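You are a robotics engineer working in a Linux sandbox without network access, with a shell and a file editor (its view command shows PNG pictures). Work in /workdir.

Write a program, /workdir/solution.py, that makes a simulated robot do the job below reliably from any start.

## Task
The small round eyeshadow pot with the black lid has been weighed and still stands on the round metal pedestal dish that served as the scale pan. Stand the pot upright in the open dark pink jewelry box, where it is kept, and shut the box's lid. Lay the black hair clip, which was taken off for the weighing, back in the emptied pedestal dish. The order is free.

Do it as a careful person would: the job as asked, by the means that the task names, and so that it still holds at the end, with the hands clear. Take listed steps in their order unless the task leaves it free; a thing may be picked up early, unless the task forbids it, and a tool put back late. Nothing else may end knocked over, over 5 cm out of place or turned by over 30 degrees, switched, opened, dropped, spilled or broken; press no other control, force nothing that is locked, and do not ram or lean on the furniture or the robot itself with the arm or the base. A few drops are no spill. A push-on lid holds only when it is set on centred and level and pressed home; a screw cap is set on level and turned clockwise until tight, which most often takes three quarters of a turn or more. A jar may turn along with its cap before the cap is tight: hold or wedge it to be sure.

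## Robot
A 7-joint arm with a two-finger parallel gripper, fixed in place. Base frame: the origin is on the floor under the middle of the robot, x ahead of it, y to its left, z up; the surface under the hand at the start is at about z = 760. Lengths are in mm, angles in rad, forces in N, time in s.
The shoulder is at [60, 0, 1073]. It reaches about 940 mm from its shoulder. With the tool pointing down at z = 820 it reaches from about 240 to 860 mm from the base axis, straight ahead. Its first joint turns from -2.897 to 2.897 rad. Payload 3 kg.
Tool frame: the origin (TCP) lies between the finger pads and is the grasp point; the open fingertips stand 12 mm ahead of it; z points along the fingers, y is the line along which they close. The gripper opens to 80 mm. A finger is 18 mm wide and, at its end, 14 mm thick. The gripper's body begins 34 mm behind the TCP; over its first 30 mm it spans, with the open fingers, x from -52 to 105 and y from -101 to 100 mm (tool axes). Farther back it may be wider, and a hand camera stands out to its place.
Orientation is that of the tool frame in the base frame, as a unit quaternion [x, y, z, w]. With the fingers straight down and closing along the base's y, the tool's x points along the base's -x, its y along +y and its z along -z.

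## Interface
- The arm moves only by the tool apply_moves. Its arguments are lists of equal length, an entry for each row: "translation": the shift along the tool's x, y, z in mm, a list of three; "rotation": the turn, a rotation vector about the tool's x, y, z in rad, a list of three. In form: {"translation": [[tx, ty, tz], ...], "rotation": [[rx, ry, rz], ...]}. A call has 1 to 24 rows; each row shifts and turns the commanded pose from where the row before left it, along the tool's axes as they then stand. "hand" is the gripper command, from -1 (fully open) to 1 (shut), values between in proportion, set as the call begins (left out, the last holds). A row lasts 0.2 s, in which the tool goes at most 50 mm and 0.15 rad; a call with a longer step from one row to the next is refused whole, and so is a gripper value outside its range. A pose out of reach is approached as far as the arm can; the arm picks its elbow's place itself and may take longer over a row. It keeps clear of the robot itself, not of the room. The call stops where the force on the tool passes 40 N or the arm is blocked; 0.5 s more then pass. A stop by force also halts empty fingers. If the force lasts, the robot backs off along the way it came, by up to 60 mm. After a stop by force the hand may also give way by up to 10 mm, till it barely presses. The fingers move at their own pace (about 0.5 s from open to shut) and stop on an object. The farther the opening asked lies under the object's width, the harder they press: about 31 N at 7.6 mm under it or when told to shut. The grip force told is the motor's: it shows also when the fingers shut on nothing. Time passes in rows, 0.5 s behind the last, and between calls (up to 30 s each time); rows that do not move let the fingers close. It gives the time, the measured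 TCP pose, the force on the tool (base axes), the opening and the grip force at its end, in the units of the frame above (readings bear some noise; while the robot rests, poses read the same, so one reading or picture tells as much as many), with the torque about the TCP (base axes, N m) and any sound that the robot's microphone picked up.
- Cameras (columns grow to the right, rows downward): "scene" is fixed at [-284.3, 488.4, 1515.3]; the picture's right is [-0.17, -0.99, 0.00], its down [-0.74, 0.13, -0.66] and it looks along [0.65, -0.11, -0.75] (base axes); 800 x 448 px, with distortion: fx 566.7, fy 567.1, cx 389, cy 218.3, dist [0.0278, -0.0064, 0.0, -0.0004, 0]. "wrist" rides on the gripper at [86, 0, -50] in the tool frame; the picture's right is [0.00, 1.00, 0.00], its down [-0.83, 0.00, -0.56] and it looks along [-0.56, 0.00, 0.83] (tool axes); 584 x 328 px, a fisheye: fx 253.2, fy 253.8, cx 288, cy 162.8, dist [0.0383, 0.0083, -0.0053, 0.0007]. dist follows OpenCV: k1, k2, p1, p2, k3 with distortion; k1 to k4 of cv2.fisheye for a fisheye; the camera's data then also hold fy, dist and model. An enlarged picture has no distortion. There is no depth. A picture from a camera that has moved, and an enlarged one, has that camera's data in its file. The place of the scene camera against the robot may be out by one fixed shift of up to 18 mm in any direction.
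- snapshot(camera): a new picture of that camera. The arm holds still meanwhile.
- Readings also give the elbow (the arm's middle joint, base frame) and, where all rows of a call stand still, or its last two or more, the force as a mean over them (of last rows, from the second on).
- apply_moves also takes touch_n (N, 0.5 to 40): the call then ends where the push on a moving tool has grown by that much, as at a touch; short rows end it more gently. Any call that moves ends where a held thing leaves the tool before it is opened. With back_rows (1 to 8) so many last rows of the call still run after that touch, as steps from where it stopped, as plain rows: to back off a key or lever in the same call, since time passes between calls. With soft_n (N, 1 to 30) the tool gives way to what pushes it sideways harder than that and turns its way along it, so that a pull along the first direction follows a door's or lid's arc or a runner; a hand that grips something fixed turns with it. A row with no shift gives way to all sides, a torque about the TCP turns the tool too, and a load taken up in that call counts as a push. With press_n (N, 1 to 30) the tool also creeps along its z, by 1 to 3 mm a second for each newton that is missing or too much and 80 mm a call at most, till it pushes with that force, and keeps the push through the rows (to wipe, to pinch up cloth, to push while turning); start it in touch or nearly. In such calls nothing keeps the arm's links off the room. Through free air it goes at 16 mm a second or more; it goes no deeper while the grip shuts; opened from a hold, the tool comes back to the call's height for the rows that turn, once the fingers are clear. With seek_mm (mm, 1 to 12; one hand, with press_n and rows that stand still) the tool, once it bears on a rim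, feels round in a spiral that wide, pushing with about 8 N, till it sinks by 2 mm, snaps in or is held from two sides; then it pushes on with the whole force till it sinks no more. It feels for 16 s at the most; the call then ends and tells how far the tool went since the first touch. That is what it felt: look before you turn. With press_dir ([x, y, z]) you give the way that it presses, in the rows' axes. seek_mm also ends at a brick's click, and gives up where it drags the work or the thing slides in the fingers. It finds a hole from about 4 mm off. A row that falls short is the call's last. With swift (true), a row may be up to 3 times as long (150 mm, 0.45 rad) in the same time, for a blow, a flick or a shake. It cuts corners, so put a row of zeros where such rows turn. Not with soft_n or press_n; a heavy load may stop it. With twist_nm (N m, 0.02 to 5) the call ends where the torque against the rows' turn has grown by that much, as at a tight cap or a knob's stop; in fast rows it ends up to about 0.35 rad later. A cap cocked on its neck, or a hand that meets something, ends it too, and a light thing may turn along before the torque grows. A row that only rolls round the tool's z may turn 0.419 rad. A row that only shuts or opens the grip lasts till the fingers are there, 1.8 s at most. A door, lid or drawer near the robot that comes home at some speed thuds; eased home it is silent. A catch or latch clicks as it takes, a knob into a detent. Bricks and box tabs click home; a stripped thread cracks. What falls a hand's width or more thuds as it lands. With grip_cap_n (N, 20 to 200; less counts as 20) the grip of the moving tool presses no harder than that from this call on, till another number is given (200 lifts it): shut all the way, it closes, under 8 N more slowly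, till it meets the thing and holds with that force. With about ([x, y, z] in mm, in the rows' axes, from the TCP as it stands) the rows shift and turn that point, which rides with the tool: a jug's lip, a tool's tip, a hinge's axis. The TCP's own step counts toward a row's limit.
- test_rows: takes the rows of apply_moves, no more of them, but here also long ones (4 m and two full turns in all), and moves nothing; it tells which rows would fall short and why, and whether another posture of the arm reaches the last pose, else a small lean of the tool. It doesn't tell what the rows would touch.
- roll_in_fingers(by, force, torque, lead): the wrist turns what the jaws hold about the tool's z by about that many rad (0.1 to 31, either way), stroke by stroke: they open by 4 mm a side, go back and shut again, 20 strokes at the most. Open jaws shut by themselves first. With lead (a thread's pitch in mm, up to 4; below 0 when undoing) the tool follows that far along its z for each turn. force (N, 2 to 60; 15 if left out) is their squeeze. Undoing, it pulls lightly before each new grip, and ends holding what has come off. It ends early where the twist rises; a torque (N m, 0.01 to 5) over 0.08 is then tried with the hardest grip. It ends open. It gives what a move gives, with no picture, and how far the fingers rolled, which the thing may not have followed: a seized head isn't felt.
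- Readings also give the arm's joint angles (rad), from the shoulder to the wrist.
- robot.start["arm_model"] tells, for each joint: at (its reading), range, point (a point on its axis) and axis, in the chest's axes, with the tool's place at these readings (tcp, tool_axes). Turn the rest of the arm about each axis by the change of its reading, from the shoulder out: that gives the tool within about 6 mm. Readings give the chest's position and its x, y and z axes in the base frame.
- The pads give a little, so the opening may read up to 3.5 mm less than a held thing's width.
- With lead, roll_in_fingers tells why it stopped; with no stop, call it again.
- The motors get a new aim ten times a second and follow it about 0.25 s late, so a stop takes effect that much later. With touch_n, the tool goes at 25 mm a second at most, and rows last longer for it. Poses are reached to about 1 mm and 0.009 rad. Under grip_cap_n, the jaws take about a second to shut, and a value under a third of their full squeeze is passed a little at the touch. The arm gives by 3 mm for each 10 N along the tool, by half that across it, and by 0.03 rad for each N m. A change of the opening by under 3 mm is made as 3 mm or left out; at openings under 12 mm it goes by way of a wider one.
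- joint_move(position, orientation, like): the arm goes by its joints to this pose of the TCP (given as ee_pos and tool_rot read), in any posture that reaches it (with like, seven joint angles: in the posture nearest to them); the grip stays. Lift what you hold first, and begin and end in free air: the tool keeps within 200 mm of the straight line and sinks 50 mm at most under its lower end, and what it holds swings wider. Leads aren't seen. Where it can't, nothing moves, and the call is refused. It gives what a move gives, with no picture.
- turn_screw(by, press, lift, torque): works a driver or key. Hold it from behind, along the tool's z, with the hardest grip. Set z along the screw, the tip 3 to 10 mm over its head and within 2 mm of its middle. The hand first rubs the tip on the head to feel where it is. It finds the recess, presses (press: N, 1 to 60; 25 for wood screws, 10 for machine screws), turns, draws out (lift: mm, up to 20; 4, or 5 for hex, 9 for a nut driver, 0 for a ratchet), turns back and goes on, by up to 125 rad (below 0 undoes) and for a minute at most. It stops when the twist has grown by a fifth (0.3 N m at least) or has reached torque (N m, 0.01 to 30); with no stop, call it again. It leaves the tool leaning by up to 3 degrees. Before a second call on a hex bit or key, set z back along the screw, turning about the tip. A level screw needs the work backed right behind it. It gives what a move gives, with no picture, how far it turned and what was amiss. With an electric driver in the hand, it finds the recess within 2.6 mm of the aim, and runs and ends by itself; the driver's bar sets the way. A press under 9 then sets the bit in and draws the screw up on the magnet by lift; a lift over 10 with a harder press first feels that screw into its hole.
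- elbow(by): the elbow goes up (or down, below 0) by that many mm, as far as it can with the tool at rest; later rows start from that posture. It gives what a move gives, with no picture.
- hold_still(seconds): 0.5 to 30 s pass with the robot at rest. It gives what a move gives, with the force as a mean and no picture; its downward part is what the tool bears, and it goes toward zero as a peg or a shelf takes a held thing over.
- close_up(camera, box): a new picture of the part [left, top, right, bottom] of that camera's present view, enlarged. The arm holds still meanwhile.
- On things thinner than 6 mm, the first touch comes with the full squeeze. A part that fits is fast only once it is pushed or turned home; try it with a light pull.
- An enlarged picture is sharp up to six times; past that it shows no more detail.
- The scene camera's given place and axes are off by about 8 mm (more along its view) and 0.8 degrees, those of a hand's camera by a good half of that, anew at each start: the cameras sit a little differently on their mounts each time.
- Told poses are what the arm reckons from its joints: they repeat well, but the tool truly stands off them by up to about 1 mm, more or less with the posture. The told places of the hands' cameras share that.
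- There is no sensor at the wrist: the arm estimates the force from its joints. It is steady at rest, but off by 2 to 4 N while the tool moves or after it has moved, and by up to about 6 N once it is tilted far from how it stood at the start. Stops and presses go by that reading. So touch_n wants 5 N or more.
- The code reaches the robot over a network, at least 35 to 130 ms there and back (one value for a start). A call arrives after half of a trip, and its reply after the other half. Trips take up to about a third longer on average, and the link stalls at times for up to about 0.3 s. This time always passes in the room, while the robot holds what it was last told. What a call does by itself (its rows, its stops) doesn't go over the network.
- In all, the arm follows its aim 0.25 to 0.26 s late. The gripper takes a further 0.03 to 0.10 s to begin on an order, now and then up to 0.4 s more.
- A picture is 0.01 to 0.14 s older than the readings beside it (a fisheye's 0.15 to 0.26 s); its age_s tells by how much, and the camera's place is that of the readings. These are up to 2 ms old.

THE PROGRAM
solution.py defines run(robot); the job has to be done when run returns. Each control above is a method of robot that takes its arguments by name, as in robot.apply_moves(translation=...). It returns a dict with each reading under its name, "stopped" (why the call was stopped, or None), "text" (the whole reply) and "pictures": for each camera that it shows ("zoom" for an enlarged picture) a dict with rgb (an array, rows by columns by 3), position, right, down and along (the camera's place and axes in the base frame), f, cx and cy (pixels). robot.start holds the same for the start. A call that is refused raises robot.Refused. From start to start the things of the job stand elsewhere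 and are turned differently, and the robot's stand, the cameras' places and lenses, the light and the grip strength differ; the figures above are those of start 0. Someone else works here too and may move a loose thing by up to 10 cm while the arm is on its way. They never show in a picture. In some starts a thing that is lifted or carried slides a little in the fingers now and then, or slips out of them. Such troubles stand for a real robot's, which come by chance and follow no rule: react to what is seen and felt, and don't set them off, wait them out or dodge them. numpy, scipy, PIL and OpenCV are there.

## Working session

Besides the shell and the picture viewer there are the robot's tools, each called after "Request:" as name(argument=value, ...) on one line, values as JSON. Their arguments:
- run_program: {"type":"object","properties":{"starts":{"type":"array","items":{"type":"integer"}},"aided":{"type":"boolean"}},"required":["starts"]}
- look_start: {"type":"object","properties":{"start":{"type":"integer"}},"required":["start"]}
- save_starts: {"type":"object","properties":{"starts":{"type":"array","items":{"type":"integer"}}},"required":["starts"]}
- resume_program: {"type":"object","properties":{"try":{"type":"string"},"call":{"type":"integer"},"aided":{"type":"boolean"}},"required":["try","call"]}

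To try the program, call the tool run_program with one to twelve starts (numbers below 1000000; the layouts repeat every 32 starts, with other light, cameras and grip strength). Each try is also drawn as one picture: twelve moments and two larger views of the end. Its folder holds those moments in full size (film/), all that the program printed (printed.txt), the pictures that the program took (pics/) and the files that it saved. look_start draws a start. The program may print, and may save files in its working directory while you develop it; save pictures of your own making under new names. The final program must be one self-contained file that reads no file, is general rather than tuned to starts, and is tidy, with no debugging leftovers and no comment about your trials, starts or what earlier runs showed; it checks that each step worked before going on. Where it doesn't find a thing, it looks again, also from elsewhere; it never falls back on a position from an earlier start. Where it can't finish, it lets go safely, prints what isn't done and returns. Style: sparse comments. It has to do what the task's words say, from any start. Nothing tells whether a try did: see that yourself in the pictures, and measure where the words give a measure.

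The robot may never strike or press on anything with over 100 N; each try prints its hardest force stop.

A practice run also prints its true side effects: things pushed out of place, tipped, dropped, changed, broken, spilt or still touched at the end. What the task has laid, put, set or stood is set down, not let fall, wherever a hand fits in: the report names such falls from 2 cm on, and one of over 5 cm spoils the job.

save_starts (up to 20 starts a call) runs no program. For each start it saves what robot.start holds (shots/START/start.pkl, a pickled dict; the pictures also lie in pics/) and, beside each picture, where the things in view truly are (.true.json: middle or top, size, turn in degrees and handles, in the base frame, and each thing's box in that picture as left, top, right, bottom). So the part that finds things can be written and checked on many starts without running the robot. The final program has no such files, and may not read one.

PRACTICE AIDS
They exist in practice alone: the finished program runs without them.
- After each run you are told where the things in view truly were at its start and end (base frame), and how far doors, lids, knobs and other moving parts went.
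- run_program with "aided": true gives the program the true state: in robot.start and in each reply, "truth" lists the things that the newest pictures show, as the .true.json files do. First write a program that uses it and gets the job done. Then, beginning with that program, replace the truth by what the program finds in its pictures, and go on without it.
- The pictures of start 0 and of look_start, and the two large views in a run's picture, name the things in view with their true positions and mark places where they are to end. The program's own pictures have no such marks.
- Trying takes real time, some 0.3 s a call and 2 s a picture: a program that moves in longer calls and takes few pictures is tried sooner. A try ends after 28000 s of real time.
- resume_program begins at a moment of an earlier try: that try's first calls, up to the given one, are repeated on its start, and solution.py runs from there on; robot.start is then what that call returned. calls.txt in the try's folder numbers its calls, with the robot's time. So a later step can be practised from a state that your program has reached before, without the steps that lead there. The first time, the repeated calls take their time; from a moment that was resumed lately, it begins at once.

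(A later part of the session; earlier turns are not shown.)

```bash
cd /workdir; cat dev/p3_task.py
```

```text
# ---------------------------------------------------------------- ways to do each step

POT_GAP = 59.0
# The grasp point stands this far above the pot's top, so that the fingers hold its lid.
POT_GRIP = 1.0
TURNING = np.radians(np.arange(-30, 51, 5))


def from_above(poses, *distances, back=Z):
    return np.stack([shifted(poses, distance * back) for distance in distances], 1)


def ways_back(room, thing, axes, slant):
    """Straight up or back along the fingers, and the cost of taking the thing out that way."""
    back = np.where(slant[:, None], -axes[..., 2], Z)
    clear = np.min([room(thing.balls()[:, :3] + distance * back[:, None]) for distance in (20, 45, 70)], (0, 2))
    return back, 3 * slant + 10 * np.clip(5 - clear, 0, 10)


def backward(stroke):
    """The way back along a stroke, for each millimetre of height."""
    return (stroke[0] - stroke[-1])[:3] / (stroke[0] - stroke[-1])[2]


def turn_cost(arm, poses):
    return np.abs(arm.unwound(poses[:, None])[:, 0, 3] - arm.pose[3])


def viewing(arm, room, target, watch, height, yaw=None):
    """Hand poses about this high over the table from which its camera sees the watched points."""
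    turn, pitch, back, rise = grid(np.radians(np.arange(0, 360, 20)), np.radians([0, -15, 15]),
                                   (0, 60, 120), (0, 50, 110))
    place = on_table(target) + (height + rise)[:, None] * Z - back[:, None] * heading(turn)
    poses = make_pose(place, hand_axes(turn, pitch))
    costs = 2 * turn_cost(arm, poses) if yaw is None else 10 * np.abs(wrap(turn - yaw))
    costs += 20 * np.abs(pitch) + back / 30 + rise / 10 + np.maximum(length(place[:, :2]) - 700, 0) / 5
    return Task(poses[:, None], costs, [room], np.vstack([hand_balls(arm.gap), arm.load]), 15, 30, watch)


def upright_pitch(up):
    """The hand's pitch at which a pot with this axis (in the hand's axes) stands upright."""
    return np.arctan2(up[..., 0], -up[..., 2])


def pitches_for_box(arm, room):
    """The cost of standing the pot in the box, for each pitch at which it may be taken."""
    costs = {}
    for pitch in np.radians([0, -7, 7, -14, 14, -21, 21]):
        up = Z @ hand_axes(0.0, pitch)
        best = arm.rank(pot_setting(room, Pot(-up * (POT_GRIP + POT_HEIGHT / 2), up), [pitch]), count=1)
        costs[pitch] = best[0][0] if best else 200.0
        if costs[pitch] < 10:
            break
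    return costs


def pot_gripping(arm, room, pot, pitch_costs):
    """By its top if it is level; on its side across its axis, so that the hand can right it."""
    if pot.level:
        yaws, alongs, rises = np.radians(np.arange(0, 360, 10)), [0], [POT_HEIGHT / 2 + POT_GRIP]
    else:
        yaws, alongs, rises = np.arctan2(pot.up[1], pot.up[0]) + np.array([0, np.pi]), (5, -2), (1, 4, 7)
    yaw, pitch, roll, along, rise, slant = grid(yaws, pitch_costs, np.radians([0, -12, 12, -18, 18]),
                                                alongs, rises, (0, 1))
    axes = hand_axes(yaw, pitch, roll)
    poses = make_pose(pot.centre + np.outer(along, pot.up) + np.outer(rise, Z), axes)
    needed = upright_pitch(pot.up @ axes)
    back, costs = ways_back(room, pot, axes, slant)
    costs += (np.array([pitch_costs[key] for key in pitch]) + 40 * np.abs(roll) + (rise - along) / 3
              + 25 * np.abs(needed - np.clip(needed, *TURNING[[0, -1]])) + turn_cost(arm, poses))
    return Task(from_above(poses, 75, 50, 25, 0, back=back), costs, [room], hand_balls(POT_GAP), 1.5, 8, pot.top())


def pot_righting(arm, room, held):
    """Sets the pot in the middle of the dish, turned as far toward upright as the hand can."""
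    yaw, pitch = grid(np.radians(np.arange(0, 360, 15)), TURNING)
    axes = hand_axes(yaw, pitch)
    tilt, height = stance(axes @ held.up)
    poses = make_pose(room.dish + (DISH_FLOOR + height[:, None]) * Z - axes @ held.centre, axes)
    return Task(from_above(poses, 60, 30, 0), 40 * tilt + turn_cost(arm, poses), [room], hand_balls(POT_GAP), 2, 6)


def pot_setting(room, held, pitches):
    """The hand is longer than the box, so it rolls until one end dips in and the pot's edge is down."""
    box = room.box
    flip, roll, pitch, out, along, drop = grid(
        (0, np.pi), np.radians([0, -10, 10, -14, 14, -18, 18]), pitches,
        (-28, -14, 0, 10, 20, 30), (30, 36, 42, 47), (0, 3, 6, 9, 12, 16, 22, 30))
    axes = hand_axes(box.yaw + flip, pitch, roll)
    tilt, height = stance(axes @ held.up)
    height += drop
    side = np.where(roll * np.cos(flip) > 0, -1, 1)
    centre = box.world(np.stack([out, along * side, BOX_WALL + height], -1))
    poses = make_pose(centre - axes @ held.centre, axes)
    fall = height - POT_HEIGHT / 2
    costs = (fall + drop) / 2 + 2 * np.maximum(fall - 15, 0) + 100 * np.maximum(tilt - 0.37, 0)
    return Task(from_above(poses, 110, 70, 30, 0), costs, [room], hand_balls(55), 3, 6)


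def lid_pushing(arm, room):
    """Shut fingers go behind the lid's free edge and follow its arc, leaning out where it is far."""
    box = room.box
    yaw, lean, along, depth = grid(np.radians(np.arange(0, 360, 20)) + box.yaw,
                                   np.radians([0, 15, 28, 38, 46]), (0, -45, 45, -75, 75), (17, 9))
    on_tab = (along == 0) & (depth < 17)
    out = LID_LENGTH + TAB_LENGTH * on_tab - depth + 10 * np.sin(lean)
    outward = np.cross(heading(arm.model.bearing(box.foot)), Z)
    boxes = [replace(box, lid=angle) for angle in np.linspace(box.lid, max(box.lid - 1.0, 0.1), 6)]
    spots = np.column_stack([out, along, np.full(len(yaw), LID_THICK + 45)])
    reaches = np.array([length(state.on_lid(spots) - arm.model.points[0]) for state in boxes])
    steps, fingers = [], finger_balls(0)
    for state, nearer in zip(boxes, reaches.max(0) - reaches):
        axes = turned(outward, lean * np.maximum(1 - nearer / 140, 0)) @ hand_axes(yaw)
        poses = make_pose(state.on_lid(spots) - TIP * axes[..., 2], axes)
        normal = state.on_lid(Z) - state.on_lid(0 * Z)
        for _ in range(5):
            poses = shifted(poses, -hand_clearance(state.lid_distance, poses, fingers)[:, None] * normal)
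        if not steps:
            behind = shifted(poses, 14 * normal)
            steps = [shifted(behind, 45 * Z), shifted(behind, 22 * Z), behind]
        steps.append(poses)
    steps.append(shifted(steps[-1], 40 * Z))
    strokes = np.stack(steps, 1)
    strokes[..., 3] = np.unwrap(strokes[..., 3])
    rooms = [replace(room, box=state) for state in boxes[:1] * 3 + boxes + boxes[-1:]]
    costs = 12 * lean + np.abs(along) / 25 + (17 - depth) / 2 + turn_cost(arm, steps[0])
    return Task(strokes, costs, rooms, PALM, 6, 20)


def lid_pressing(arm, room):
    yaw, lean, along = grid(np.radians(np.arange(0, 360, 30)) + room.box.yaw, np.radians([0, 10, 20, 30]),
                            (0, -35, 35))
    outward = np.cross(heading(arm.model.bearing(room.box.foot)), Z)
    axes = turned(outward, lean) @ hand_axes(yaw)
    spots = np.column_stack([np.full(len(yaw), LID_LENGTH - 18), along, np.full(len(yaw), LID_THICK)])
    poses = make_pose(replace(room.box, lid=0.0).on_lid(spots), axes)
    poses = shifted(poses, -TIP * axes[..., 2] + 10 * np.sin(lean)[:, None] * Z)
    costs = 25 * lean + np.abs(along) / 15 + turn_cost(arm, poses)
    return Task(from_above(poses, 70, 25, 0), costs, [room], PALM, 5, 20)


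def clip_gripping(arm, room, clip, span):
    """By its sides, if need be askew, so that it turns into the jaws; or, with its length as span, by its ends."""
    skews, alongs = (np.arange(-40, 41, 10), (0, -7, 7)) if span < CLIP_LENGTH else ((80, 90, 100), [0])
    flip, skew, pitch, along, slant = grid((0, np.pi), np.radians(skews), np.radians(np.arange(-36, 49, 12)),
                                           alongs, (0, 1))
    axes = hand_axes(clip.yaw + flip + skew, pitch)
    # Pitched fingers pinch the clip with their lower corners.
    corner = 9 * np.clip(pitch / 0.6, -1, 1)
    tips = (clip.centre + np.outer(along, heading(clip.yaw))
            + np.outer(1.5 - CLIP_HEIGHT / 2 + (10 - np.abs(corner)) * np.sin(np.abs(pitch)), Z))
    poses = make_pose(tips - TIP * axes[..., 2] + corner[:, None] * axes[..., 0], axes)
    back, costs = ways_back(room, clip, axes, slant)
    costs += 15 * np.abs(skew - skew.mean()) + 12 * np.abs(pitch) + np.abs(along) / 3 + turn_cost(arm, poses)
    # The fingertips have to come near the surface, so they are left out.
    balls = hand_balls(span + 25)
    return Task(from_above(poses, 105, 70, 35, 0, back=back), costs, [replace(room, floor=TABLE - 50)],
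                balls[balls[:, 2] < 6], 4, 15, clip.outline())


def clip_laying(arm, room, grip):
    """At the lean that took the clip, or at less if the dish has no room for that."""
    yaw, share = grid(np.radians(np.arange(0, 360, 15)), (1, 0.65))
    axes = rotation(np.outer(share, [*grip.stroke[-1, 4:], 0])) @ hand_axes(grip.stroke[-1, 3])
    axes = turned(Z, yaw) @ axes
    poses = make_pose(room.dish + (DISH_FLOOR + CLIP_HEIGHT / 2) * Z - axes @ grip.thing.centre, axes)
    costs = 30 * (1 - share) + turn_cost(arm, poses)
    return Task(from_above(poses, 85, 40, 0), costs, [room], PALM, 5, 20, dish_ring(room.dish))


# ---------------------------------------------------------------- the job

SIGHT = 275.0
ALONG_PADS = X + Z
# Turn about the robot, distance from it, and the camera's heading from straight outward.
LOOKOUTS = ((0, 450, 0), (0, 600, 1.6), (0, 600, -1.6), (-0.4, 500, 0), (0.4, 500, 0),
            (-0.7, 560, -1.0), (0.7, 560, 1.0))


@dataclass
class Grip:
    """A thing in the hand's axes, the opening that held it and the stroke that took it."""
    thing: object
    gap: float
    stroke: np.ndarray


class Job:
    def __init__(self, robot):
        self.arm = Arm(robot)
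        self.eyes = Eyes(robot, self.arm)
        self.room = Room()
        self.ahead = self.arm.model.bearing(self.arm.pose)
        self.pot = self.clip = self.pot_width = None
        self.grip = self.laid = None
        self.bound_for_box = self.latched = False

    # Moving

    def look_at(self, target, watch, height=SIGHT, yaw=None):
        self.arm.approach(self.room, viewing(self.arm, self.room, target, watch, height, yaw))

    def line_up(self, plan, look):
        """Goes to the start of the best stroke and looks again; returns the corrected stroke."""
        for _ in range(4):
            task = plan()
            index = self.arm.approach(self.room, task)
            try:
                look()
            except Trouble:
                # What the hand's camera cannot see from here stays as it was seen before.
                if task.watch is None or self.arm.unseen(self.room, self.arm.pose[None], task.watch)[0] < 0.3:
                    raise
            stroke = plan().strokes[index]
            change = stroke[-1] - task.strokes[index, -1]
            if length(change[:3]) < 6 and abs(wrap(change[3])) < 0.08:
                return stroke
        raise Trouble('the thing does not stay where it was seen')

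    def lower(self, stroke, spare=0.0):
        """Follows the stroke down till a touch; returns how far above its end the hand stopped."""
        if self.arm.move([*stroke[:-1], shifted(stroke[-1], 5 * backward(stroke))], step=10, touch_n=8)['arrived']:
            self.arm.move(shifted(stroke[-1], -spare * backward(stroke)), step=1.5, touch_n=6)
        return self.arm.position[2] - stroke[-1, 2]

    def rise_to(self, z, back=Z):
        for _ in range(3):
            left = z - self.arm.pose[2]
            if left > 3:
                self.arm.move([shifted(self.arm.pose, height * back) for height in (min(left, 4), left)], step=12)

    def let_go(self, gap, stroke):
        self.arm.set_gap(gap)
        self.grip, self.arm.load = None, NO_LOAD
        self.rise_to(stroke[0, 2], backward(stroke))

    def close_on(self, stroke, low, high):
        """Goes down and shuts the fingers on something of this width."""
        self.laid, opening = None, self.arm.gap
        if self.lower(stroke) > 3.5 or not low < self.arm.set_gap(0) < high or self.arm.reply['stopped']:
            self.let_go(opening, stroke)
            raise Trouble('the fingers did not get hold of the thing')

    def lift(self, thing, stroke):
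        self.grip, self.arm.load = Grip(thing, self.arm.gap, stroke), thing.balls()
        self.rise_to(self.arm.pose[2] + 45, backward(stroke))
        self.check_hold()

    def check_hold(self):
        if self.grip and self.arm.gap < 0.6 * self.grip.gap:
            self.grip, self.arm.load = None, NO_LOAD
            raise Trouble('the thing slipped out of the fingers')

    def release(self, gap, stroke):
        self.check_hold()
        self.laid = self.arm.position + self.arm.axes @ self.grip.thing.centre
        self.let_go(gap, stroke)

    # Looking

    def outlooks(self):
        """Pictures from where the hand is, then from other places."""
        yield [self.eyes.scene(), self.eyes.wide()]
        for turn, distance, yaw in LOOKOUTS:
            try:
                self.look_at(distance * heading(self.ahead + turn), None, SIGHT + 60, self.ahead + turn + yaw)
            except Trouble:
                self.check_hold()
                continue
            yield [self.eyes.wide()]

    def box_from(self, view, near=None):
        """Takes the box's state from this picture if it shows that well."""
        patch, last = pink_patch(view, near), self.room.box
        if patch is None:
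            return False
        if last is None or last.lid > 1.5:
            box = patch.search(np.radians(np.arange(0, 360, 15)), [LID_OPEN])
        else:
            box = patch.search(last.yaw + np.radians([-40, -20, 0, 20, 40]), [0.04, 0.8, 1.3, LID_OPEN])
        if patch.match(box) < (0.6 if near is None else 0.8) or not in_reach(box.foot):
            return False
        self.room.box = box
        return True

    def measure_box(self):
        for turn in (None, 1.6, 1.6):
            box = self.room.box
            self.look_at(box.foot, box.corners(), SIGHT + 15, turn and self.arm.pose[3] + turn)
            if self.box_from(self.eyes.wide(), box.foot) and length(self.room.box.foot - box.foot) < 40:
                return True
        return False

    def find_box(self):
        if self.room.box is not None and self.measure_box():
            return
        for views in self.outlooks():
            if any(self.box_from(view) for view in views) and self.measure_box():
                return
        raise Trouble('the box is not in sight')

    def check_box(self):
        """From close by the box is only partly seen, so it is measured anew if it seems to have moved."""
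        known = self.room.box
        patch = pink_patch(self.eyes.wide(), known.foot)
        if patch is not None:
            seen = patch.fit(known, (8, 2), 0.05)
            if patch.match(seen) > 0.75 and length(seen.corners() - known.corners()).max() < 10:
                return
        self.rise_to(TABLE + 200)
        self.find_box()

    def see_dish(self):
        """Looks from where the hand is; returns the picture and the rim's pixels."""
        view = self.eyes.close(self.room.dish + DISH_RIM * Z, DISH_RADIUS + 25)
        seen = dish_rim(view, self.room.dish, 25)
        if seen is None:
            view = self.eyes.wide()
            seen = dish_rim(view, self.room.dish, 120)
        if seen is None:
            raise Trouble('the dish is not where it was')
        self.room.dish = seen[0]
        return view, view.project(seen[1])

    def view_dish(self, yaw=None):
        self.look_at(self.room.dish, dish_ring(self.room.dish), SIGHT, yaw)
        return self.see_dish()

    def find_dish(self):
        known = [] if self.room.dish is None else [self.room.dish]
        for self.room.dish in chain(known, (place for views in self.outlooks() for place in dish_places(views))):
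            try:
                return self.view_dish()
            except Trouble:
                self.check_hold()
        self.room.dish = known[0] if known else None
        raise Trouble('the dish is not in sight')

    def floor_under(self, point):
        if self.room.box.covers(point):
            return on_table(point) + (BOX_RIM + LID_THICK if self.latched else BOX_WALL) * Z
        in_dish = length((point - self.room.dish)[:2]) < DISH_RADIUS and point[2] > TABLE + DISH_FLOOR - 10
        return on_table(point) + in_dish * DISH_FLOOR * Z

    def pots_at(self, point, half):
        return pot_sightings(self.eyes.close(point, half + 27), self.floor_under(point), half)

    def see_pot(self):
        """A pot on its side shows too little of its outline from close by, so it stays as seen from above."""
        if self.pot.level:
            view = self.eyes.close(self.pot.centre, 55)
            score, pot = PotSearch(view, self.floor_under(self.pot.centre), 28).level()
            if score < 0.46:
                raise Trouble('the pot is not where it was')
            self.pot.centre = pot.centre

    def pots_in_dish(self):
        view, _ = self.find_dish()
        return pot_sightings(view, self.room.dish + DISH_FLOOR * Z, 36)

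    def pots_in_box(self):
        self.find_box()
        box = self.room.box
        view = self.eyes.close(box.foot + BOX_WALL * Z, 125)
        return [pair for along in (-48, 0, 48) for pair in pot_sightings(view, box.world([0, along, BOX_WALL]), 42)
                if box.covers(pair[1].centre)]

    def pot_places(self):
        """Dark patches on the table, and the ground that the dish hides from above."""
        last = self.room.dish if self.pot is None else self.pot.centre
        hidden = sorted(self.room.dish + circle(85, 6), key=self.room.box.body_distance)
        for views in self.outlooks():
            hints = likeliest(pair for view in views for pair in pot_hints(view, last))
            yield from [hint.centre for hint in hints if self.room(hint.centre) > 0][:2] + hidden

    def pot_searches(self):
        """Looks where the pot was put, then in the dish and the box, then all over the table."""
        if self.laid is not None:
            sightings = list(self.pots_at(self.laid, 28))
            self.find_box()
            yield sightings
        yield self.pots_in_dish()
        yield self.pots_in_box()
        checked = []
        for place in map(on_table, self.pot_places()):
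            if not self.room.box.covers(place) and all(length(place - other) > 25 for other in checked):
                checked.append(place)
                with suppress(Trouble):
                    self.look_at(place, Pot(place + POT_HEIGHT / 2 * Z, Z).top(), 190)
                    yield self.pots_at(place, 50)

    def find_pot(self):
        for sightings in self.pot_searches():
            for self.pot in likeliest(sightings):
                return
        raise Trouble('the pot is not in sight')

    def see_clip(self):
        floor = self.clip.centre - CLIP_HEIGHT / 2 * Z
        seen = likeliest(clip_sightings(self.eyes.close(self.clip.centre, 55), floor, 60, 0.6))
        if not seen:
            raise Trouble('the clip is not where it was')
        turn = wrap(2 * (seen[0].yaw - self.clip.yaw)) / 2
        self.clip = Clip(seen[0].centre, self.clip.yaw + turn)

    def clip_places(self):
        if self.clip is not None:
            view, _ = self.find_dish()
            yield from likeliest(clip_sightings(view, self.room.dish + DISH_FLOOR * Z, 70, 0.6))[:1]
        lid = self.room.box.foot + (BOX_RIM + LID_THICK) * Z
        for views in self.outlooks():
            sightings = []
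            for view in views:
                sightings += clip_sightings(view, TABLE * Z + 500 * heading(self.ahead), 560, 1.5)
                sightings += [pair for pair in clip_sightings(view, lid, 130, 1.5)
                              if self.latched and self.room.box.covers(pair[1].centre)]
            yield from [clip for clip in likeliest(sightings) if self.room(clip.centre) > 0][:2]

    def find_clip(self):
        for self.clip in self.clip_places():
            with suppress(Trouble):
                if self.laid is None or length(self.clip.centre - self.laid) > 15:
                    self.look_at(self.clip.centre, self.clip.outline(), self.clip.centre[2] - TABLE + 170)
                    self.see_clip()
                return
        raise Trouble('the clip is not in sight')

    # The steps; each tells whether its aim is met, and is called again if not.

    def survey(self):
        if self.room.box is None:
            self.find_box()
        self.find_dish()
        outward = self.arm.model.bearing(self.room.dish)
        rims = [self.view_dish(outward + turn) for turn in (-1.3, 0.2, 1.7)]
        self.eyes.mount, self.room.dish = calibrate(rims, self.room.dish)
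        self.find_box()
        self.ahead = self.arm.model.bearing((self.room.box.foot + self.room.dish) / 2)
        return True

    def direct_pitches(self):
        """The pitches and their costs if the pot can be taken so that it goes straight into the box."""
        if self.pot.upright:
            costs = pitches_for_box(self.arm, self.room)
            if self.arm.rank(pot_gripping(self.arm, self.room, self.pot, costs), count=1):
                return costs
        return None

    def take_pot(self):
        """The pot's lid is wider than its body, so the opening tells if it stands upside down."""
        arm, direct = self.arm, self.direct_pitches()
        pitch_costs = direct or dict(zip(TURNING, 4 * np.abs(TURNING)))
        arm.set_gap(POT_GAP)
        stroke = self.line_up(lambda: pot_gripping(arm, self.room, self.pot, pitch_costs), self.see_pot)
        self.close_on(stroke, 39, 49)
        self.pot_width = self.pot_width or arm.gap
        if self.pot.upright and arm.gap < self.pot_width - 1:
            self.pot.up = -Z
            self.let_go(POT_GAP, stroke)
            self.take_pot()
        else:
            self.bound_for_box = bool(direct)
            up = self.pot.up @ arm.axes * ALONG_PADS
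            self.lift(Pot((self.pot.centre - arm.position) @ arm.axes * ALONG_PADS, up / length(up)), stroke)

    def right_pot(self):
        task = pot_righting(self.arm, self.room, self.grip.thing)
        stroke = task.strokes[self.arm.approach(self.room, task)]
        self.check_hold()
        if not -8 < self.lower(stroke, 9) < 12:
            raise Trouble("the pot did not meet the dish's floor")
        self.release(POT_GAP, stroke)

    def set_pot_in_box(self):
        held = self.grip.thing
        pitches = upright_pitch(held.up) + np.radians([0, -6, 6])
        stroke = self.line_up(lambda: pot_setting(self.room, held, pitches), self.check_box)
        self.check_hold()
        if self.lower(stroke) > 9:
            raise Trouble('the hand met something on its way into the box')
        self.release(55, stroke)

    def stow_pot(self):
        if self.grip:
            self.find_box()
            self.find_dish()
        else:
            self.find_pot()
            if self.pot.level and self.room.box.covers(self.pot.centre):
                if self.laid is None:
                    print('The pot fell into the box, too deep to be taken again; it may be upside down.')
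                return True
            self.take_pot()
        if self.bound_for_box:
            self.set_pot_in_box()
        else:
            self.right_pot()
        return False

    def shut_lid(self):
        arm = self.arm
        arm.set_gap(0)
        self.find_box()
        if self.room.box.lid > 0.2:
            stroke = self.line_up(lambda: lid_pushing(arm, self.room), self.check_box)
            if not arm.move(stroke[:3], step=10, touch_n=8)['arrived']:
                raise Trouble('the hand met something behind the lid')
            self.room.box = replace(self.room.box, lid=1.2)
            arm.move(stroke[3:], step=8, touch_n=25)
            self.rise_to(stroke[2, 2] + 30)
            return False
        stroke = self.line_up(lambda: lid_pressing(arm, self.room), self.check_box)
        if self.lower(stroke, 4) > 12:
            raise Trouble('the hand met something above the lid')
        reply = arm.reply
        for _ in range(12):
            if 'click' in reply['text'] or reply['ft_force'][2] > 32:
                break
            reply = arm.move(shifted(arm.pose, -2.5 * Z))
        self.latched = 'click' in reply['text']
        if not self.latched:
            self.rise_to(stroke[1, 2])
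            self.latched = abs(self.lower(stroke[1:], 4)) < 2.2
        self.rise_to(stroke[0, 2])
        return self.latched

    def clip_span(self):
        """The clip's width or else its length, whichever the hand has room to grip; or None."""
        for span in (CLIP_WIDTH, CLIP_LENGTH):
            if self.arm.rank(clip_gripping(self.arm, self.room, self.clip, span), count=1):
                return span
        return None

    def take_clip(self):
        arm, span = self.arm, self.clip_span() or CLIP_WIDTH
        arm.set_gap(span + 25)
        stroke = self.line_up(lambda: clip_gripping(arm, self.room, self.clip, span), self.see_clip)
        self.close_on(stroke, 4, span + 5)
        centre = (self.clip.centre - arm.position) @ arm.axes * ALONG_PADS
        self.lift(Clip(centre, np.pi / 2 if arm.gap > 30 else 0.0), stroke)

    def lay_clip(self):
        if self.grip:
            self.find_dish()
        else:
            self.find_clip()
            if length(self.clip.centre - self.room.dish - DISH_FLOOR * Z) < 45:
                if self.laid is not None:
                    return True
                if not self.clip_span():
                    print('The clip fell into the dish, too near its wall to be taken again.')
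                    return True
            self.take_clip()
        stroke = self.line_up(lambda: clip_laying(self.arm, self.room, self.grip), self.see_dish)
        self.check_hold()
        if not -3.5 < self.lower(stroke, 4) < 10:
            raise Trouble("the clip did not meet the dish's floor")
        self.release(self.arm.gap + 14, stroke)
        return False

    def attempt(self, step, tries=16):
        self.laid = None
        for _ in range(tries):
            try:
                if step():
                    return True
            except (Trouble, ValueError, self.arm.robot.Refused) as trouble:
                print(f'{step.__name__}: {trouble}')
                self.arm.shunned.append(self.arm.goal)
                self.recover()
        self.put_back()
        return False

    def recover(self):
        self.rise_to(TABLE + 170)
        if twist(self.arm.joints) > 0.4:
            self.rise_to(TABLE + 330)
            self.arm.go_home()
        with suppress(Trouble):
            self.check_hold()

    def put_back(self):
        """Sets a thing that is still held down where it was taken, or else on what lies below."""
        if self.grip:
            arm, stroke = self.arm, self.grip.stroke
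            try:
                arm.approach(self.room, Task(stroke[None], np.zeros(1), [self.room], PALM, 0, 1))
            except Trouble:
                stroke = np.array([arm.pose, shifted(arm.pose, (TABLE + TIP - arm.pose[2]) * Z)])
            self.lower(stroke)
            self.let_go(arm.gap + 14, stroke)


def run(robot):
    job = Job(robot)
    found = job.attempt(job.survey, 5)
    stowed = found and job.attempt(job.stow_pot)
    shut = stowed and job.attempt(job.shut_lid)
    laid = stowed and job.attempt(job.lay_clip)
    job.rise_to(TABLE + 220)
    for done, what in ((stowed, 'the pot is not in the box'), (shut, "the box's lid is not shut"),
                       (laid, 'the clip is not in the dish')):
        if not done:
            print(f'Not done: {what}.')
```

```bash
cd /workdir; cat dev/p0_head.py dev/p1_motion.py
```

```text
"""Put the eyeshadow pot in the jewelry box, shut the lid, lay the hair clip in the dish."""
from contextlib import suppress
from dataclasses import dataclass, replace
from itertools import chain, product

import cv2
import numpy as np
from scipy import ndimage, optimize
from scipy.spatial.transform import Rotation

# Sizes in mm; heights are above the table.
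TABLE = 760.0
BOX_HALF = np.array([65.0, 95.0])
BOX_WALL, BOX_RIM = 5.0, 85.0
HINGE = np.array([-67.0, 0.0, BOX_RIM])
LID_LENGTH, LID_THICK, TAB_LENGTH, LID_OPEN = 132.0, 17.0, 19.0, np.radians(100)
DISH_RADIUS, DISH_RIM, DISH_FLOOR = 65.0, 93.0, 74.0
POT_RADIUS, POT_HEIGHT = 22.5, 25.0
CLIP_LENGTH, CLIP_WIDTH, CLIP_HEIGHT = 52.0, 11.0, 7.0
TIP = 12.0
NEAR, FAR = 320.0, 880.0

X, Y, Z = np.eye(3)
DOWN = np.diag([-1.0, 1.0, -1.0])


class Trouble(Exception):
    """A step did not work out."""


# ---------------------------------------------------------------- geometry

def rotation(vector):
    vector = np.asarray(vector, float)
    return Rotation.from_rotvec(vector.reshape(-1, 3)).as_matrix().reshape(vector.shape + (3,))


def turned(axis, angle):
    return rotation(np.multiply.outer(angle, axis))


def wrap(angle):
    return (angle + np.pi) % (2 * np.pi) - np.pi


def length(vector):
    return np.sqrt(np.einsum('...i,...i', vector, vector))


def heading(angle):
    return np.stack([np.cos(angle), np.sin(angle), np.zeros_like(angle)], -1)


def circle(radius, count):
    return radius * heading(np.arange(count) * 2 * np.pi / count)


def grid(*values):
    return np.array(list(product(*values)), float).T


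def hand_axes(yaw, pitch=0.0, roll=0.0):
    """Fingers down at this yaw, then rolled about the hand's x and pitched about its y."""
    return turned(Z, yaw) @ DOWN @ turned(X, roll) @ turned(Y, pitch)


def make_pose(position, axes):
    """A pose is (x, y, z, yaw, lean about x, lean about y), which interpolates well."""
    lean = np.cross(-Z, axes[..., 2])
    size = length(lean)[..., None]
    lean = lean * np.arctan2(size, -axes[..., 2, 2, None]) / np.maximum(size, 1e-9)
    level = rotation(-lean) @ axes @ DOWN
    yaw = np.arctan2(level[..., 1, 0], level[..., 0, 0])[..., None]
    shape = np.broadcast_shapes(np.shape(position)[:-1], yaw.shape[:-1])
    return np.concatenate([np.broadcast_to(part, shape + part.shape[-1:])
                           for part in (np.asarray(position, float), yaw, lean[..., :2])], -1)


def pose_axes(pose):
    lean = np.concatenate([pose[..., 4:], np.zeros_like(pose[..., :1])], -1)
    return rotation(lean) @ turned(Z, pose[..., 3]) @ DOWN


def shifted(pose, shift):
    pose = np.array(pose)
    pose[..., :3] += shift
    return pose


def between(start, end, steps):
    """Poses from just after start up to end, along the last axis but one."""
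    part = np.arange(1, steps + 1)[:, None] / steps
    return start[..., None, :] + part * (end - start)[..., None, :]


def camera_axes(picture):
    return np.column_stack([picture[name] for name in ('right', 'down', 'along')])


def on_table(point):
    return np.array([point[0], point[1], TABLE])


def in_reach(points):
    return (length(points[..., :2]) > NEAR) & (length(points[..., :2]) < FAR)


def block_distance(points, low, high):
    low, high = np.asarray(low, float), np.asarray(high, float)
    over = np.abs(points - (low + high) / 2) - (high - low) / 2
    return length(np.maximum(over, 0)) + np.minimum(over.max(-1), 0)


@dataclass
class Box:
    """The box's own x points out of its front, its y along the hinge."""
    foot: np.ndarray
    yaw: float
    lid: float = LID_OPEN

    def local(self, points):
        return (points - self.foot) @ turned(Z, self.yaw)

    def world(self, points):
        return np.asarray(points, float) @ turned(Z, self.yaw).T + self.foot

    def on_lid(self, points):
        """From the lid's axes (out from the hinge, along it, through the lid) to the base frame."""
        return self.world(np.asarray(points, float) @ turned(Y, -self.lid).T + HINGE)

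    def corners(self):
        rim = grid((-BOX_HALF[0], BOX_HALF[0]), (-BOX_HALF[1], BOX_HALF[1]), [BOX_RIM + 2]).T
        return np.vstack([self.world(rim), self.on_lid(grid([LID_LENGTH + 2], (-90, 90), (0, LID_THICK)).T)])

    def covers(self, point):
        return (np.abs(self.local(point)[:2]) < BOX_HALF).all()

    def body_distance(self, points):
        p, inner = self.local(points), BOX_HALF - BOX_WALL
        solid = block_distance(p, [*-BOX_HALF, 0], [*BOX_HALF, BOX_RIM])
        return np.maximum(solid, -block_distance(p, [*-inner, BOX_WALL], [*inner, 1000]))

    def lid_distance(self, points):
        p = (self.local(points) - HINGE) @ turned(Y, -self.lid)
        slab = block_distance(p, [0, -BOX_HALF[1], 0], [LID_LENGTH, BOX_HALF[1], LID_THICK])
        return np.minimum(slab, block_distance(p, [LID_LENGTH, -21, 6], [LID_LENGTH + TAB_LENGTH, 21, 13]))


@dataclass
class Pot:
    centre: np.ndarray
    up: np.ndarray

    @property
    def level(self):
        return abs(self.up[2]) > 0.98

    @property
    def upright(self):
        return self.up[2] > 0.98

    def ring(self, radius, count):
        """Points round the pot's axis, from its middle."""
        across = Y if self.level else np.cross(Z, self.up)
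        first = np.cross(self.up, across) / length(np.cross(self.up, across))
        return circle(radius, count) @ np.array([first, np.cross(self.up, first), self.up])

    def top(self):
        return self.centre + POT_HEIGHT / 2 * Z + circle(POT_RADIUS, 6)

    def balls(self):
        return np.array([(*(self.centre + point + side * (POT_HEIGHT / 2 - 2) * self.up), 3)
                         for point in self.ring(POT_RADIUS - 2, 16) for side in (-1, 1)])


def stance(up):
    """The tilt of a pot with this axis, and its middle's height over its lowest point."""
    tilt = np.arccos(np.clip(up[..., 2], -1, 1))
    return tilt, POT_RADIUS * np.sin(tilt) + POT_HEIGHT / 2 * np.abs(np.cos(tilt))


@dataclass
class Clip:
    centre: np.ndarray
    yaw: float

    def outline(self):
        return self.centre + grid((-32, 0, 32), (-9, 9), [2]).T @ turned(Z, self.yaw).T

    def balls(self):
        return np.array([(*(self.centre + step * heading(self.yaw)), 7) for step in range(-24, 25, 8)])


def dish_ring(foot):
    return foot + (DISH_RIM + 2) * Z + circle(DISH_RADIUS + 2, 8)


def dish_distance(foot, points):
    p = points - foot
    p = np.stack([length(p[..., :2]), p[..., 2]], -1)
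    bowl = block_distance(p, [-DISH_RADIUS - 1, 55], [DISH_RADIUS + 1, DISH_RIM])
    hollow = np.minimum(p[..., 1] - DISH_FLOOR, (p[..., 1] - DISH_FLOOR + 45 - p[..., 0]) / 1.42)
    return np.minimum(np.maximum(bowl, hollow), block_distance(p, [-42, 0], [42, 55]))


# ---------------------------------------------------------------- the arm's shape and motion

def outline(x, y, z, radius=3.0, spacing=8.0):
    """Small balls just inside a rectangle that spans these x and y ranges."""
    xs, ys = (np.linspace(a + radius, b - radius, 2 + int((b - a - 2 * radius) / spacing))
              for a, b in (x, y))
    return [(u, v, z, radius) for u, v in product(xs, ys)
            if u in (xs[0], xs[-1]) or v in (ys[0], ys[-1])]


def finger_balls(gap):
    balls = []
    for z, inner, outer in ((9, 0, 14), (3, 0, 14), (-3, 0, 15), (-12, 8, 20), (-21, 12, 26), (-30, 12, 26)):
        balls += outline((-10, 10), (gap / 2 + inner, gap / 2 + outer), z)
    return np.vstack([balls, np.multiply(balls, [1, -1, 1, 1])])


def palm_balls():
    balls = []
    for z, x, y in ((-37, 20, 99), (-45, 23, 102), (-55, 25, 102), (-67, 27, 102),
                    (-80, 30, 104), (-94, 32, 106), (-108, 32, 106)):
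        balls += outline((-x, x), (-y, y), z, spacing=8 if z > -60 else 14)
    for z in (-48, -62, -78, -96):
        balls += outline((-53, -28), (-15, 15), z)
    balls += [(x, 0, -93 + (x - 30) * 0.42, 8) for x in range(30, 80, 8)]
    balls += [(92, y, -65, 19) for y in (-5, 5)]
    balls += [(0, 0, z, 47) for z in (-125, -150, -175, -205, -245)]
    balls += [(0, -50, -132, 32), (0, -78, -128, 26), (0, 60, -122, 12), (0, 85, -120, 14)]
    return np.array(balls, float)


PALM = palm_balls()
# Along the forearm, along the wrist's axis, radius.
FOREARM = np.array([(0, 0, 46), (0, 40, 47), (0, 80, 47), (-45, 88, 40), (-90, 85, 40), (-135, 70, 44),
                    (-175, 40, 56), (-215, 0, 60), (-270, 0, 60), (-330, 0, 65)], float)
NO_LOAD = np.zeros((0, 4))


def hand_balls(gap):
    return np.vstack([PALM, finger_balls(gap)])


def hand_clearance(distance, poses, balls):
    points = poses[..., None, :3] + balls[:, :3] @ np.swapaxes(pose_axes(poses), -1, -2)
    return (distance(points) - balls[:, 3]).min(-1)


def least_change(jacobian, miss):
    normal = jacobian.transpose(0, 2, 1) @ jacobian + 2e-5 * np.eye(6)
    change = (jacobian @ np.linalg.solve(normal, miss[..., None]))[..., 0]
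    return change / np.maximum(np.abs(change).max(-1, keepdims=True) / 0.5, 1)


def twist(joints):
    """How far the upper arm and the forearm are turned about their own axes."""
    return np.maximum(np.abs(joints[..., [2, 4]]) - (0.4, 1.3), 0).sum(-1)


def strain(joints):
    """How far the arm is overstretched, folded up or twisted."""
    return 3 * np.abs(joints[..., 3] - np.clip(joints[..., 3], 1.0, 2.65)) + twist(joints)


class Kinematics:
    def __init__(self, start):
        model, chest = start['arm_model'], np.array(start['chest position'])
        self.home, self.range = np.array(model['at']), np.array(model['range'])
        self.points = np.array(model['point']) + chest
        self.axes = np.array(model['axis']) / length(np.array(model['axis']))[:, None]
        self.tcp = np.array(start['ee_pos'], float)
        self.tool = Rotation.from_quat(start['tool_rot']).as_matrix()

    def forward(self, joints):
        turns = rotation((joints - self.home)[..., None] * self.axes)
        frame, place, points, axes = np.eye(3), self.points[0], [], []
        for i, link in enumerate(np.diff([*self.points, self.tcp], axis=0)):
            frame = frame @ turns[..., i, :, :]
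            points.append(np.broadcast_to(place, joints.shape[:-1] + (3,)))
            axes.append(frame @ self.axes[i])
            place = place + frame @ link
        return np.stack(points, -2), np.stack(axes, -2), place, frame @ self.tool

    def follow(self, joints, paths):
        """Joint angles along each path (paths by steps by pose) and whether the arm can follow it."""
        joints, goals = np.tile(joints, (len(paths), 1)), pose_axes(paths)
        able, track = np.ones(len(paths), bool), []
        for step in range(paths.shape[1]):
            for _ in range(7):
                points, axes, tcp, tool = self.forward(joints)
                turn = Rotation.from_matrix(goals[:, step] @ tool.transpose(0, 2, 1)).as_rotvec()
                miss = np.hstack([(paths[:, step, :3] - tcp) / 1000, turn])
                if (length(miss[able]) < 0.001).all():
                    break
                jac = np.concatenate([np.cross(axes, tcp[:, None] - points) / 1000, axes], -1)
                change = least_change(jac, miss)
                last = np.clip(joints[:, 6] + change[:, 6], *self.range[6]) - joints[:, 6]
                at_end = np.abs(last - change[:, 6]) > 1e-9
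                if at_end.any():
                    # With the last joint at its end, the elbow swings round instead.
                    rest = least_change(jac[:, :6], miss - jac[:, 6] * last[:, None])
                    change[at_end] = np.column_stack([rest, last])[at_end]
                joints = joints + change
                joints[:, 3] = np.maximum(joints[:, 3], 0.55)
            able &= length(miss) < 0.003
            track.append(joints)
        track = np.stack(track, 1)
        low, high = self.range[:, 0] + 0.06, self.range[:, 1] - 0.06
        low[[2, 3, 6]], high[[2, 6]] = (-1.1, 0.62, -np.inf), (1.1, np.inf)
        low, high = np.minimum(low, track[:, :1]), np.maximum(high, track[:, :1])
        return track, able & ((track >= low) & (track <= high)).all((1, 2))

    def clearance(self, distance, joints):
        points, axes, _, _ = self.forward(joints)
        centres = points[..., 4:5, :] + FOREARM[:, :2] @ axes[..., 4:6, :]
        return (distance(centres) - FOREARM[:, 2]).min(-1)

    def bearing(self, pose):
        return np.arctan2(pose[..., 1] - self.points[0, 1], pose[..., 0] - self.points[0, 0])


class Arm:
    def __init__(self, robot):
        self.robot, self.model = robot, Kinematics(robot.start)
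        self.note(robot.start)
        self.load, self.goal, self.shunned = NO_LOAD, self.pose, []
        picture = robot.start['pictures']['wrist']
        self.lens = (picture['position'] - self.position) @ self.axes
        self.lens_axes = self.axes.T @ camera_axes(picture)

    def note(self, reply, aim=None):
        self.reply, self.joints, self.gap = reply, np.array(reply['joint angles']), reply['finger_gap']
        self.position = np.array(reply['ee_pos'], float)
        self.axes = Rotation.from_quat(reply['tool_rot']).as_matrix()
        self.pose = make_pose(self.position, self.axes)
        if aim is not None:
            off = Rotation.from_matrix(self.axes.T @ pose_axes(aim)).magnitude()
            if length(aim[:3] - self.position) < 1.2 and off < 0.01:
                self.pose = aim
        return reply

    def move(self, poses, step=26.0, **options):
        """Goes through the poses; returns the last reply, whose 'arrived' tells if it got there."""
        poses = np.array(poses, float).reshape(-1, 6)
        poses[:, 3] -= 2 * np.pi * np.round((poses[0, 3] - self.pose[3]) / (2 * np.pi))
        path = [self.pose]
        for pose in poses:
            change = pose - path[-1]
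            steps = max(length(change[:3]) / step, length(change[3:]) / 0.13)
            if steps > 1e-6:
                path.extend(between(path[-1], pose, int(steps) + 1))
        path = np.array(path + path[-1:])
        axes = pose_axes(path)
        shifts = np.einsum('nij,ni->nj', axes[:-1], np.diff(path[:, :3], axis=0))
        turns = Rotation.from_matrix(axes[:-1].transpose(0, 2, 1) @ axes[1:]).as_rotvec()
        for first in range(0, len(shifts), 24):
            rows = slice(first, first + 24)
            reply = self.robot.apply_moves(translation=shifts[rows].tolist(),
                                           rotation=turns[rows].tolist(), **options)
            arrived = not reply['stopped'] and 'out of reach' not in reply['text']
            self.note(reply, path[1:][rows][-1] if arrived else None)
            if not arrived:
                break
        return {**reply, 'arrived': arrived}

    def set_gap(self, gap):
        still = [[0.0, 0.0, 0.0]] * 3
        self.note(self.robot.apply_moves(translation=still, rotation=still, hand=1 - gap / 40), self.pose)
        return self.gap

    def go_home(self):
        start = self.robot.start
        with suppress(self.robot.Refused):
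            self.note(self.robot.joint_move(position=list(start['ee_pos']), orientation=list(start['tool_rot']),
                                            like=list(start['joint angles'])))

    def unwound(self, strokes):
        """Gives each stroke the whole turns that keep the last joint inside its range."""
        first = strokes[:, 0]
        swing = wrap(self.model.bearing(first) - self.model.bearing(self.pose))
        last = self.joints[6] + swing - (first[:, 3] - self.pose[3])
        strokes = strokes.copy()
        turns = np.round((last - self.model.range[6].mean()) / (2 * np.pi))
        strokes[..., 3] += 2 * np.pi * turns[:, None]
        return strokes

    def route(self, room, stroke, margin, slack):
        """The lowest short way to the stroke's first pose that the arm can go, or None."""
        goal, balls = stroke[0], np.vstack([PALM, finger_balls(self.gap), self.load])
        middle = (self.pose + goal) / 2
        ways = [np.vstack([self.pose, between(self.pose, goal, 4)])]
        costs = [0.0]
        for height, side in product((120, 160, 210, 270, 320), [0 * X, *circle(130, 8), *circle(260, 8)]):
            way = np.array([self.pose, self.pose, shifted(middle, side), goal, goal])
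            way[1:4, 2] = np.maximum(way[1:4, 2], TABLE + height)
            ways.append(way)
            costs.append(length(np.diff(way[:, :3], axis=0)).sum() + 3 * height * (len(self.load) > 0))
        ways = np.array(ways)[np.argsort(costs)]
        ends = hand_clearance(room, np.array([self.pose, goal]), balls)
        for some in np.array_split(ways, [1, 8, 24, 48]):
            paths = np.concatenate([between(some[:, i], some[:, i + 1], steps)
                                    for i, steps in enumerate((6, 14, 14, 6))], 1)
            away = length(paths[:, :, None, :3] - [self.pose[:3], goal[:3]])
            need = np.minimum(margin, (ends - 1.5 + 0.04 * away).min(-1))
            whole = np.concatenate([paths, np.broadcast_to(stroke, (len(some),) + stroke.shape)], 1)
            track, able = self.model.follow(self.joints, whole)
            forearm = self.model.clearance(room, track[:, :paths.shape[1]])
            able &= forearm.min(1) > min(2.0, self.model.clearance(room, self.joints) - 1)
            able &= strain(track).max(1) < strain(track[:, [0, paths.shape[1], -1]]).max(1) + slack
            for i in np.flatnonzero(able):
                if (hand_clearance(room, paths[i], balls) > need[i]).all():
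                    return some[i]
        return None

    def unseen(self, room, poses, points):
        """The share of the points that the hand's camera would not see from each pose."""
        axes = pose_axes(poses)
        eye = (poses[:, :3] + axes @ self.lens)[:, None]
        x, y, z = np.moveaxis((points - eye) @ axes @ self.lens_axes, -1, 0)
        framed = (np.abs(np.arctan2(y, z) + 0.18) < 0.4) & (np.abs(np.arctan2(x, np.hypot(y, z))) < 0.75)
        open_air = [room(eye + part * (points - eye)) > 0 for part in np.linspace(0.05, 0.9, 24)]
        return 1 - (framed & np.all(open_air, 0)).mean(1)

    def rank(self, task, count=12):
        """The task's best strokes by cost and clearance, as (cost, index) pairs."""
        strokes, costs = self.unwound(task.strokes), task.costs
        for pose in self.shunned:
            off = strokes[:, 0] - pose
            costs = costs + 4 * ((length(off[:, :3]) < 40) & (np.abs(wrap(off[:, 3])) < 0.6))
        best, order = [], np.argsort(costs, kind='stable')
        rooms = task.rooms * (strokes.shape[1] // len(task.rooms))
        for first in range(0, len(order), 300):
            some = order[first:first + 300]
            if len(best) >= count and costs[some[0]] > best[count - 1][0]:
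                break
            clear = np.full(len(some), np.inf)
            for step in reversed(range(len(rooms))):
                clear = np.minimum(clear, hand_clearance(rooms[step], strokes[some, step], task.balls))
                some, clear = some[clear > task.least], clear[clear > task.least]
                if not len(some):
                    break
            else:
                paths = np.concatenate([between(self.pose, strokes[some, 0], 6), strokes[some, 1:]], 1)
                track, able = self.model.follow(self.joints, paths)
                track = track[:, 5:]
                forearm = np.min([self.model.clearance(room, track[:, step])
                                  for step, room in enumerate(rooms)], 0)
                total = (costs[some] + 10 * np.maximum(1 - clear / task.want, 0)
                         + 10 * np.maximum(1 - forearm / 20, 0) + 10 * strain(track).max(1))
                if task.watch is not None:
                    total += 25 * self.unseen(rooms[0], strokes[some, 0], task.watch)
                able &= forearm > 3
                best = sorted(best + list(zip(total[able], some[able])))
        return best[:count]

    def approach(self, room, task):
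        """Travels to the start of the task's best stroke and returns its index."""
        for limits, (_, index) in product(((18, 0.2), (4, 2.0)), self.rank(task)):
            way = self.route(room, self.unwound(task.strokes[index][None])[0], *limits)
            if way is not None:
                self.goal, reply = way[-1], self.move(way)
                if not reply['arrived']:
                    raise Trouble(f'the arm stopped on its way ({reply["stopped"] or "out of reach"})')
                return index
        raise Trouble('there is no clear way for the hand')


@dataclass
class Task:
    """Ways to do a step: strokes (ways by poses), their costs, and the clearance that they need."""
    strokes: np.ndarray
    costs: np.ndarray
    rooms: list
    balls: np.ndarray
    least: float
    want: float
    watch: np.ndarray = None


@dataclass
class Room:
    """Distance from points to what the hand must not hit."""
    box: Box = None
    dish: np.ndarray = None
    floor: float = TABLE

    def __call__(self, points):
        distance = points[..., 2] - self.floor
        if self.box is not None:
            distance = np.minimum(distance, self.box.body_distance(points))
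            distance = np.minimum(distance, self.box.lid_distance(points))
        if self.dish is not None:
            distance = np.minimum(distance, dish_distance(self.dish, points))
        return distance
```

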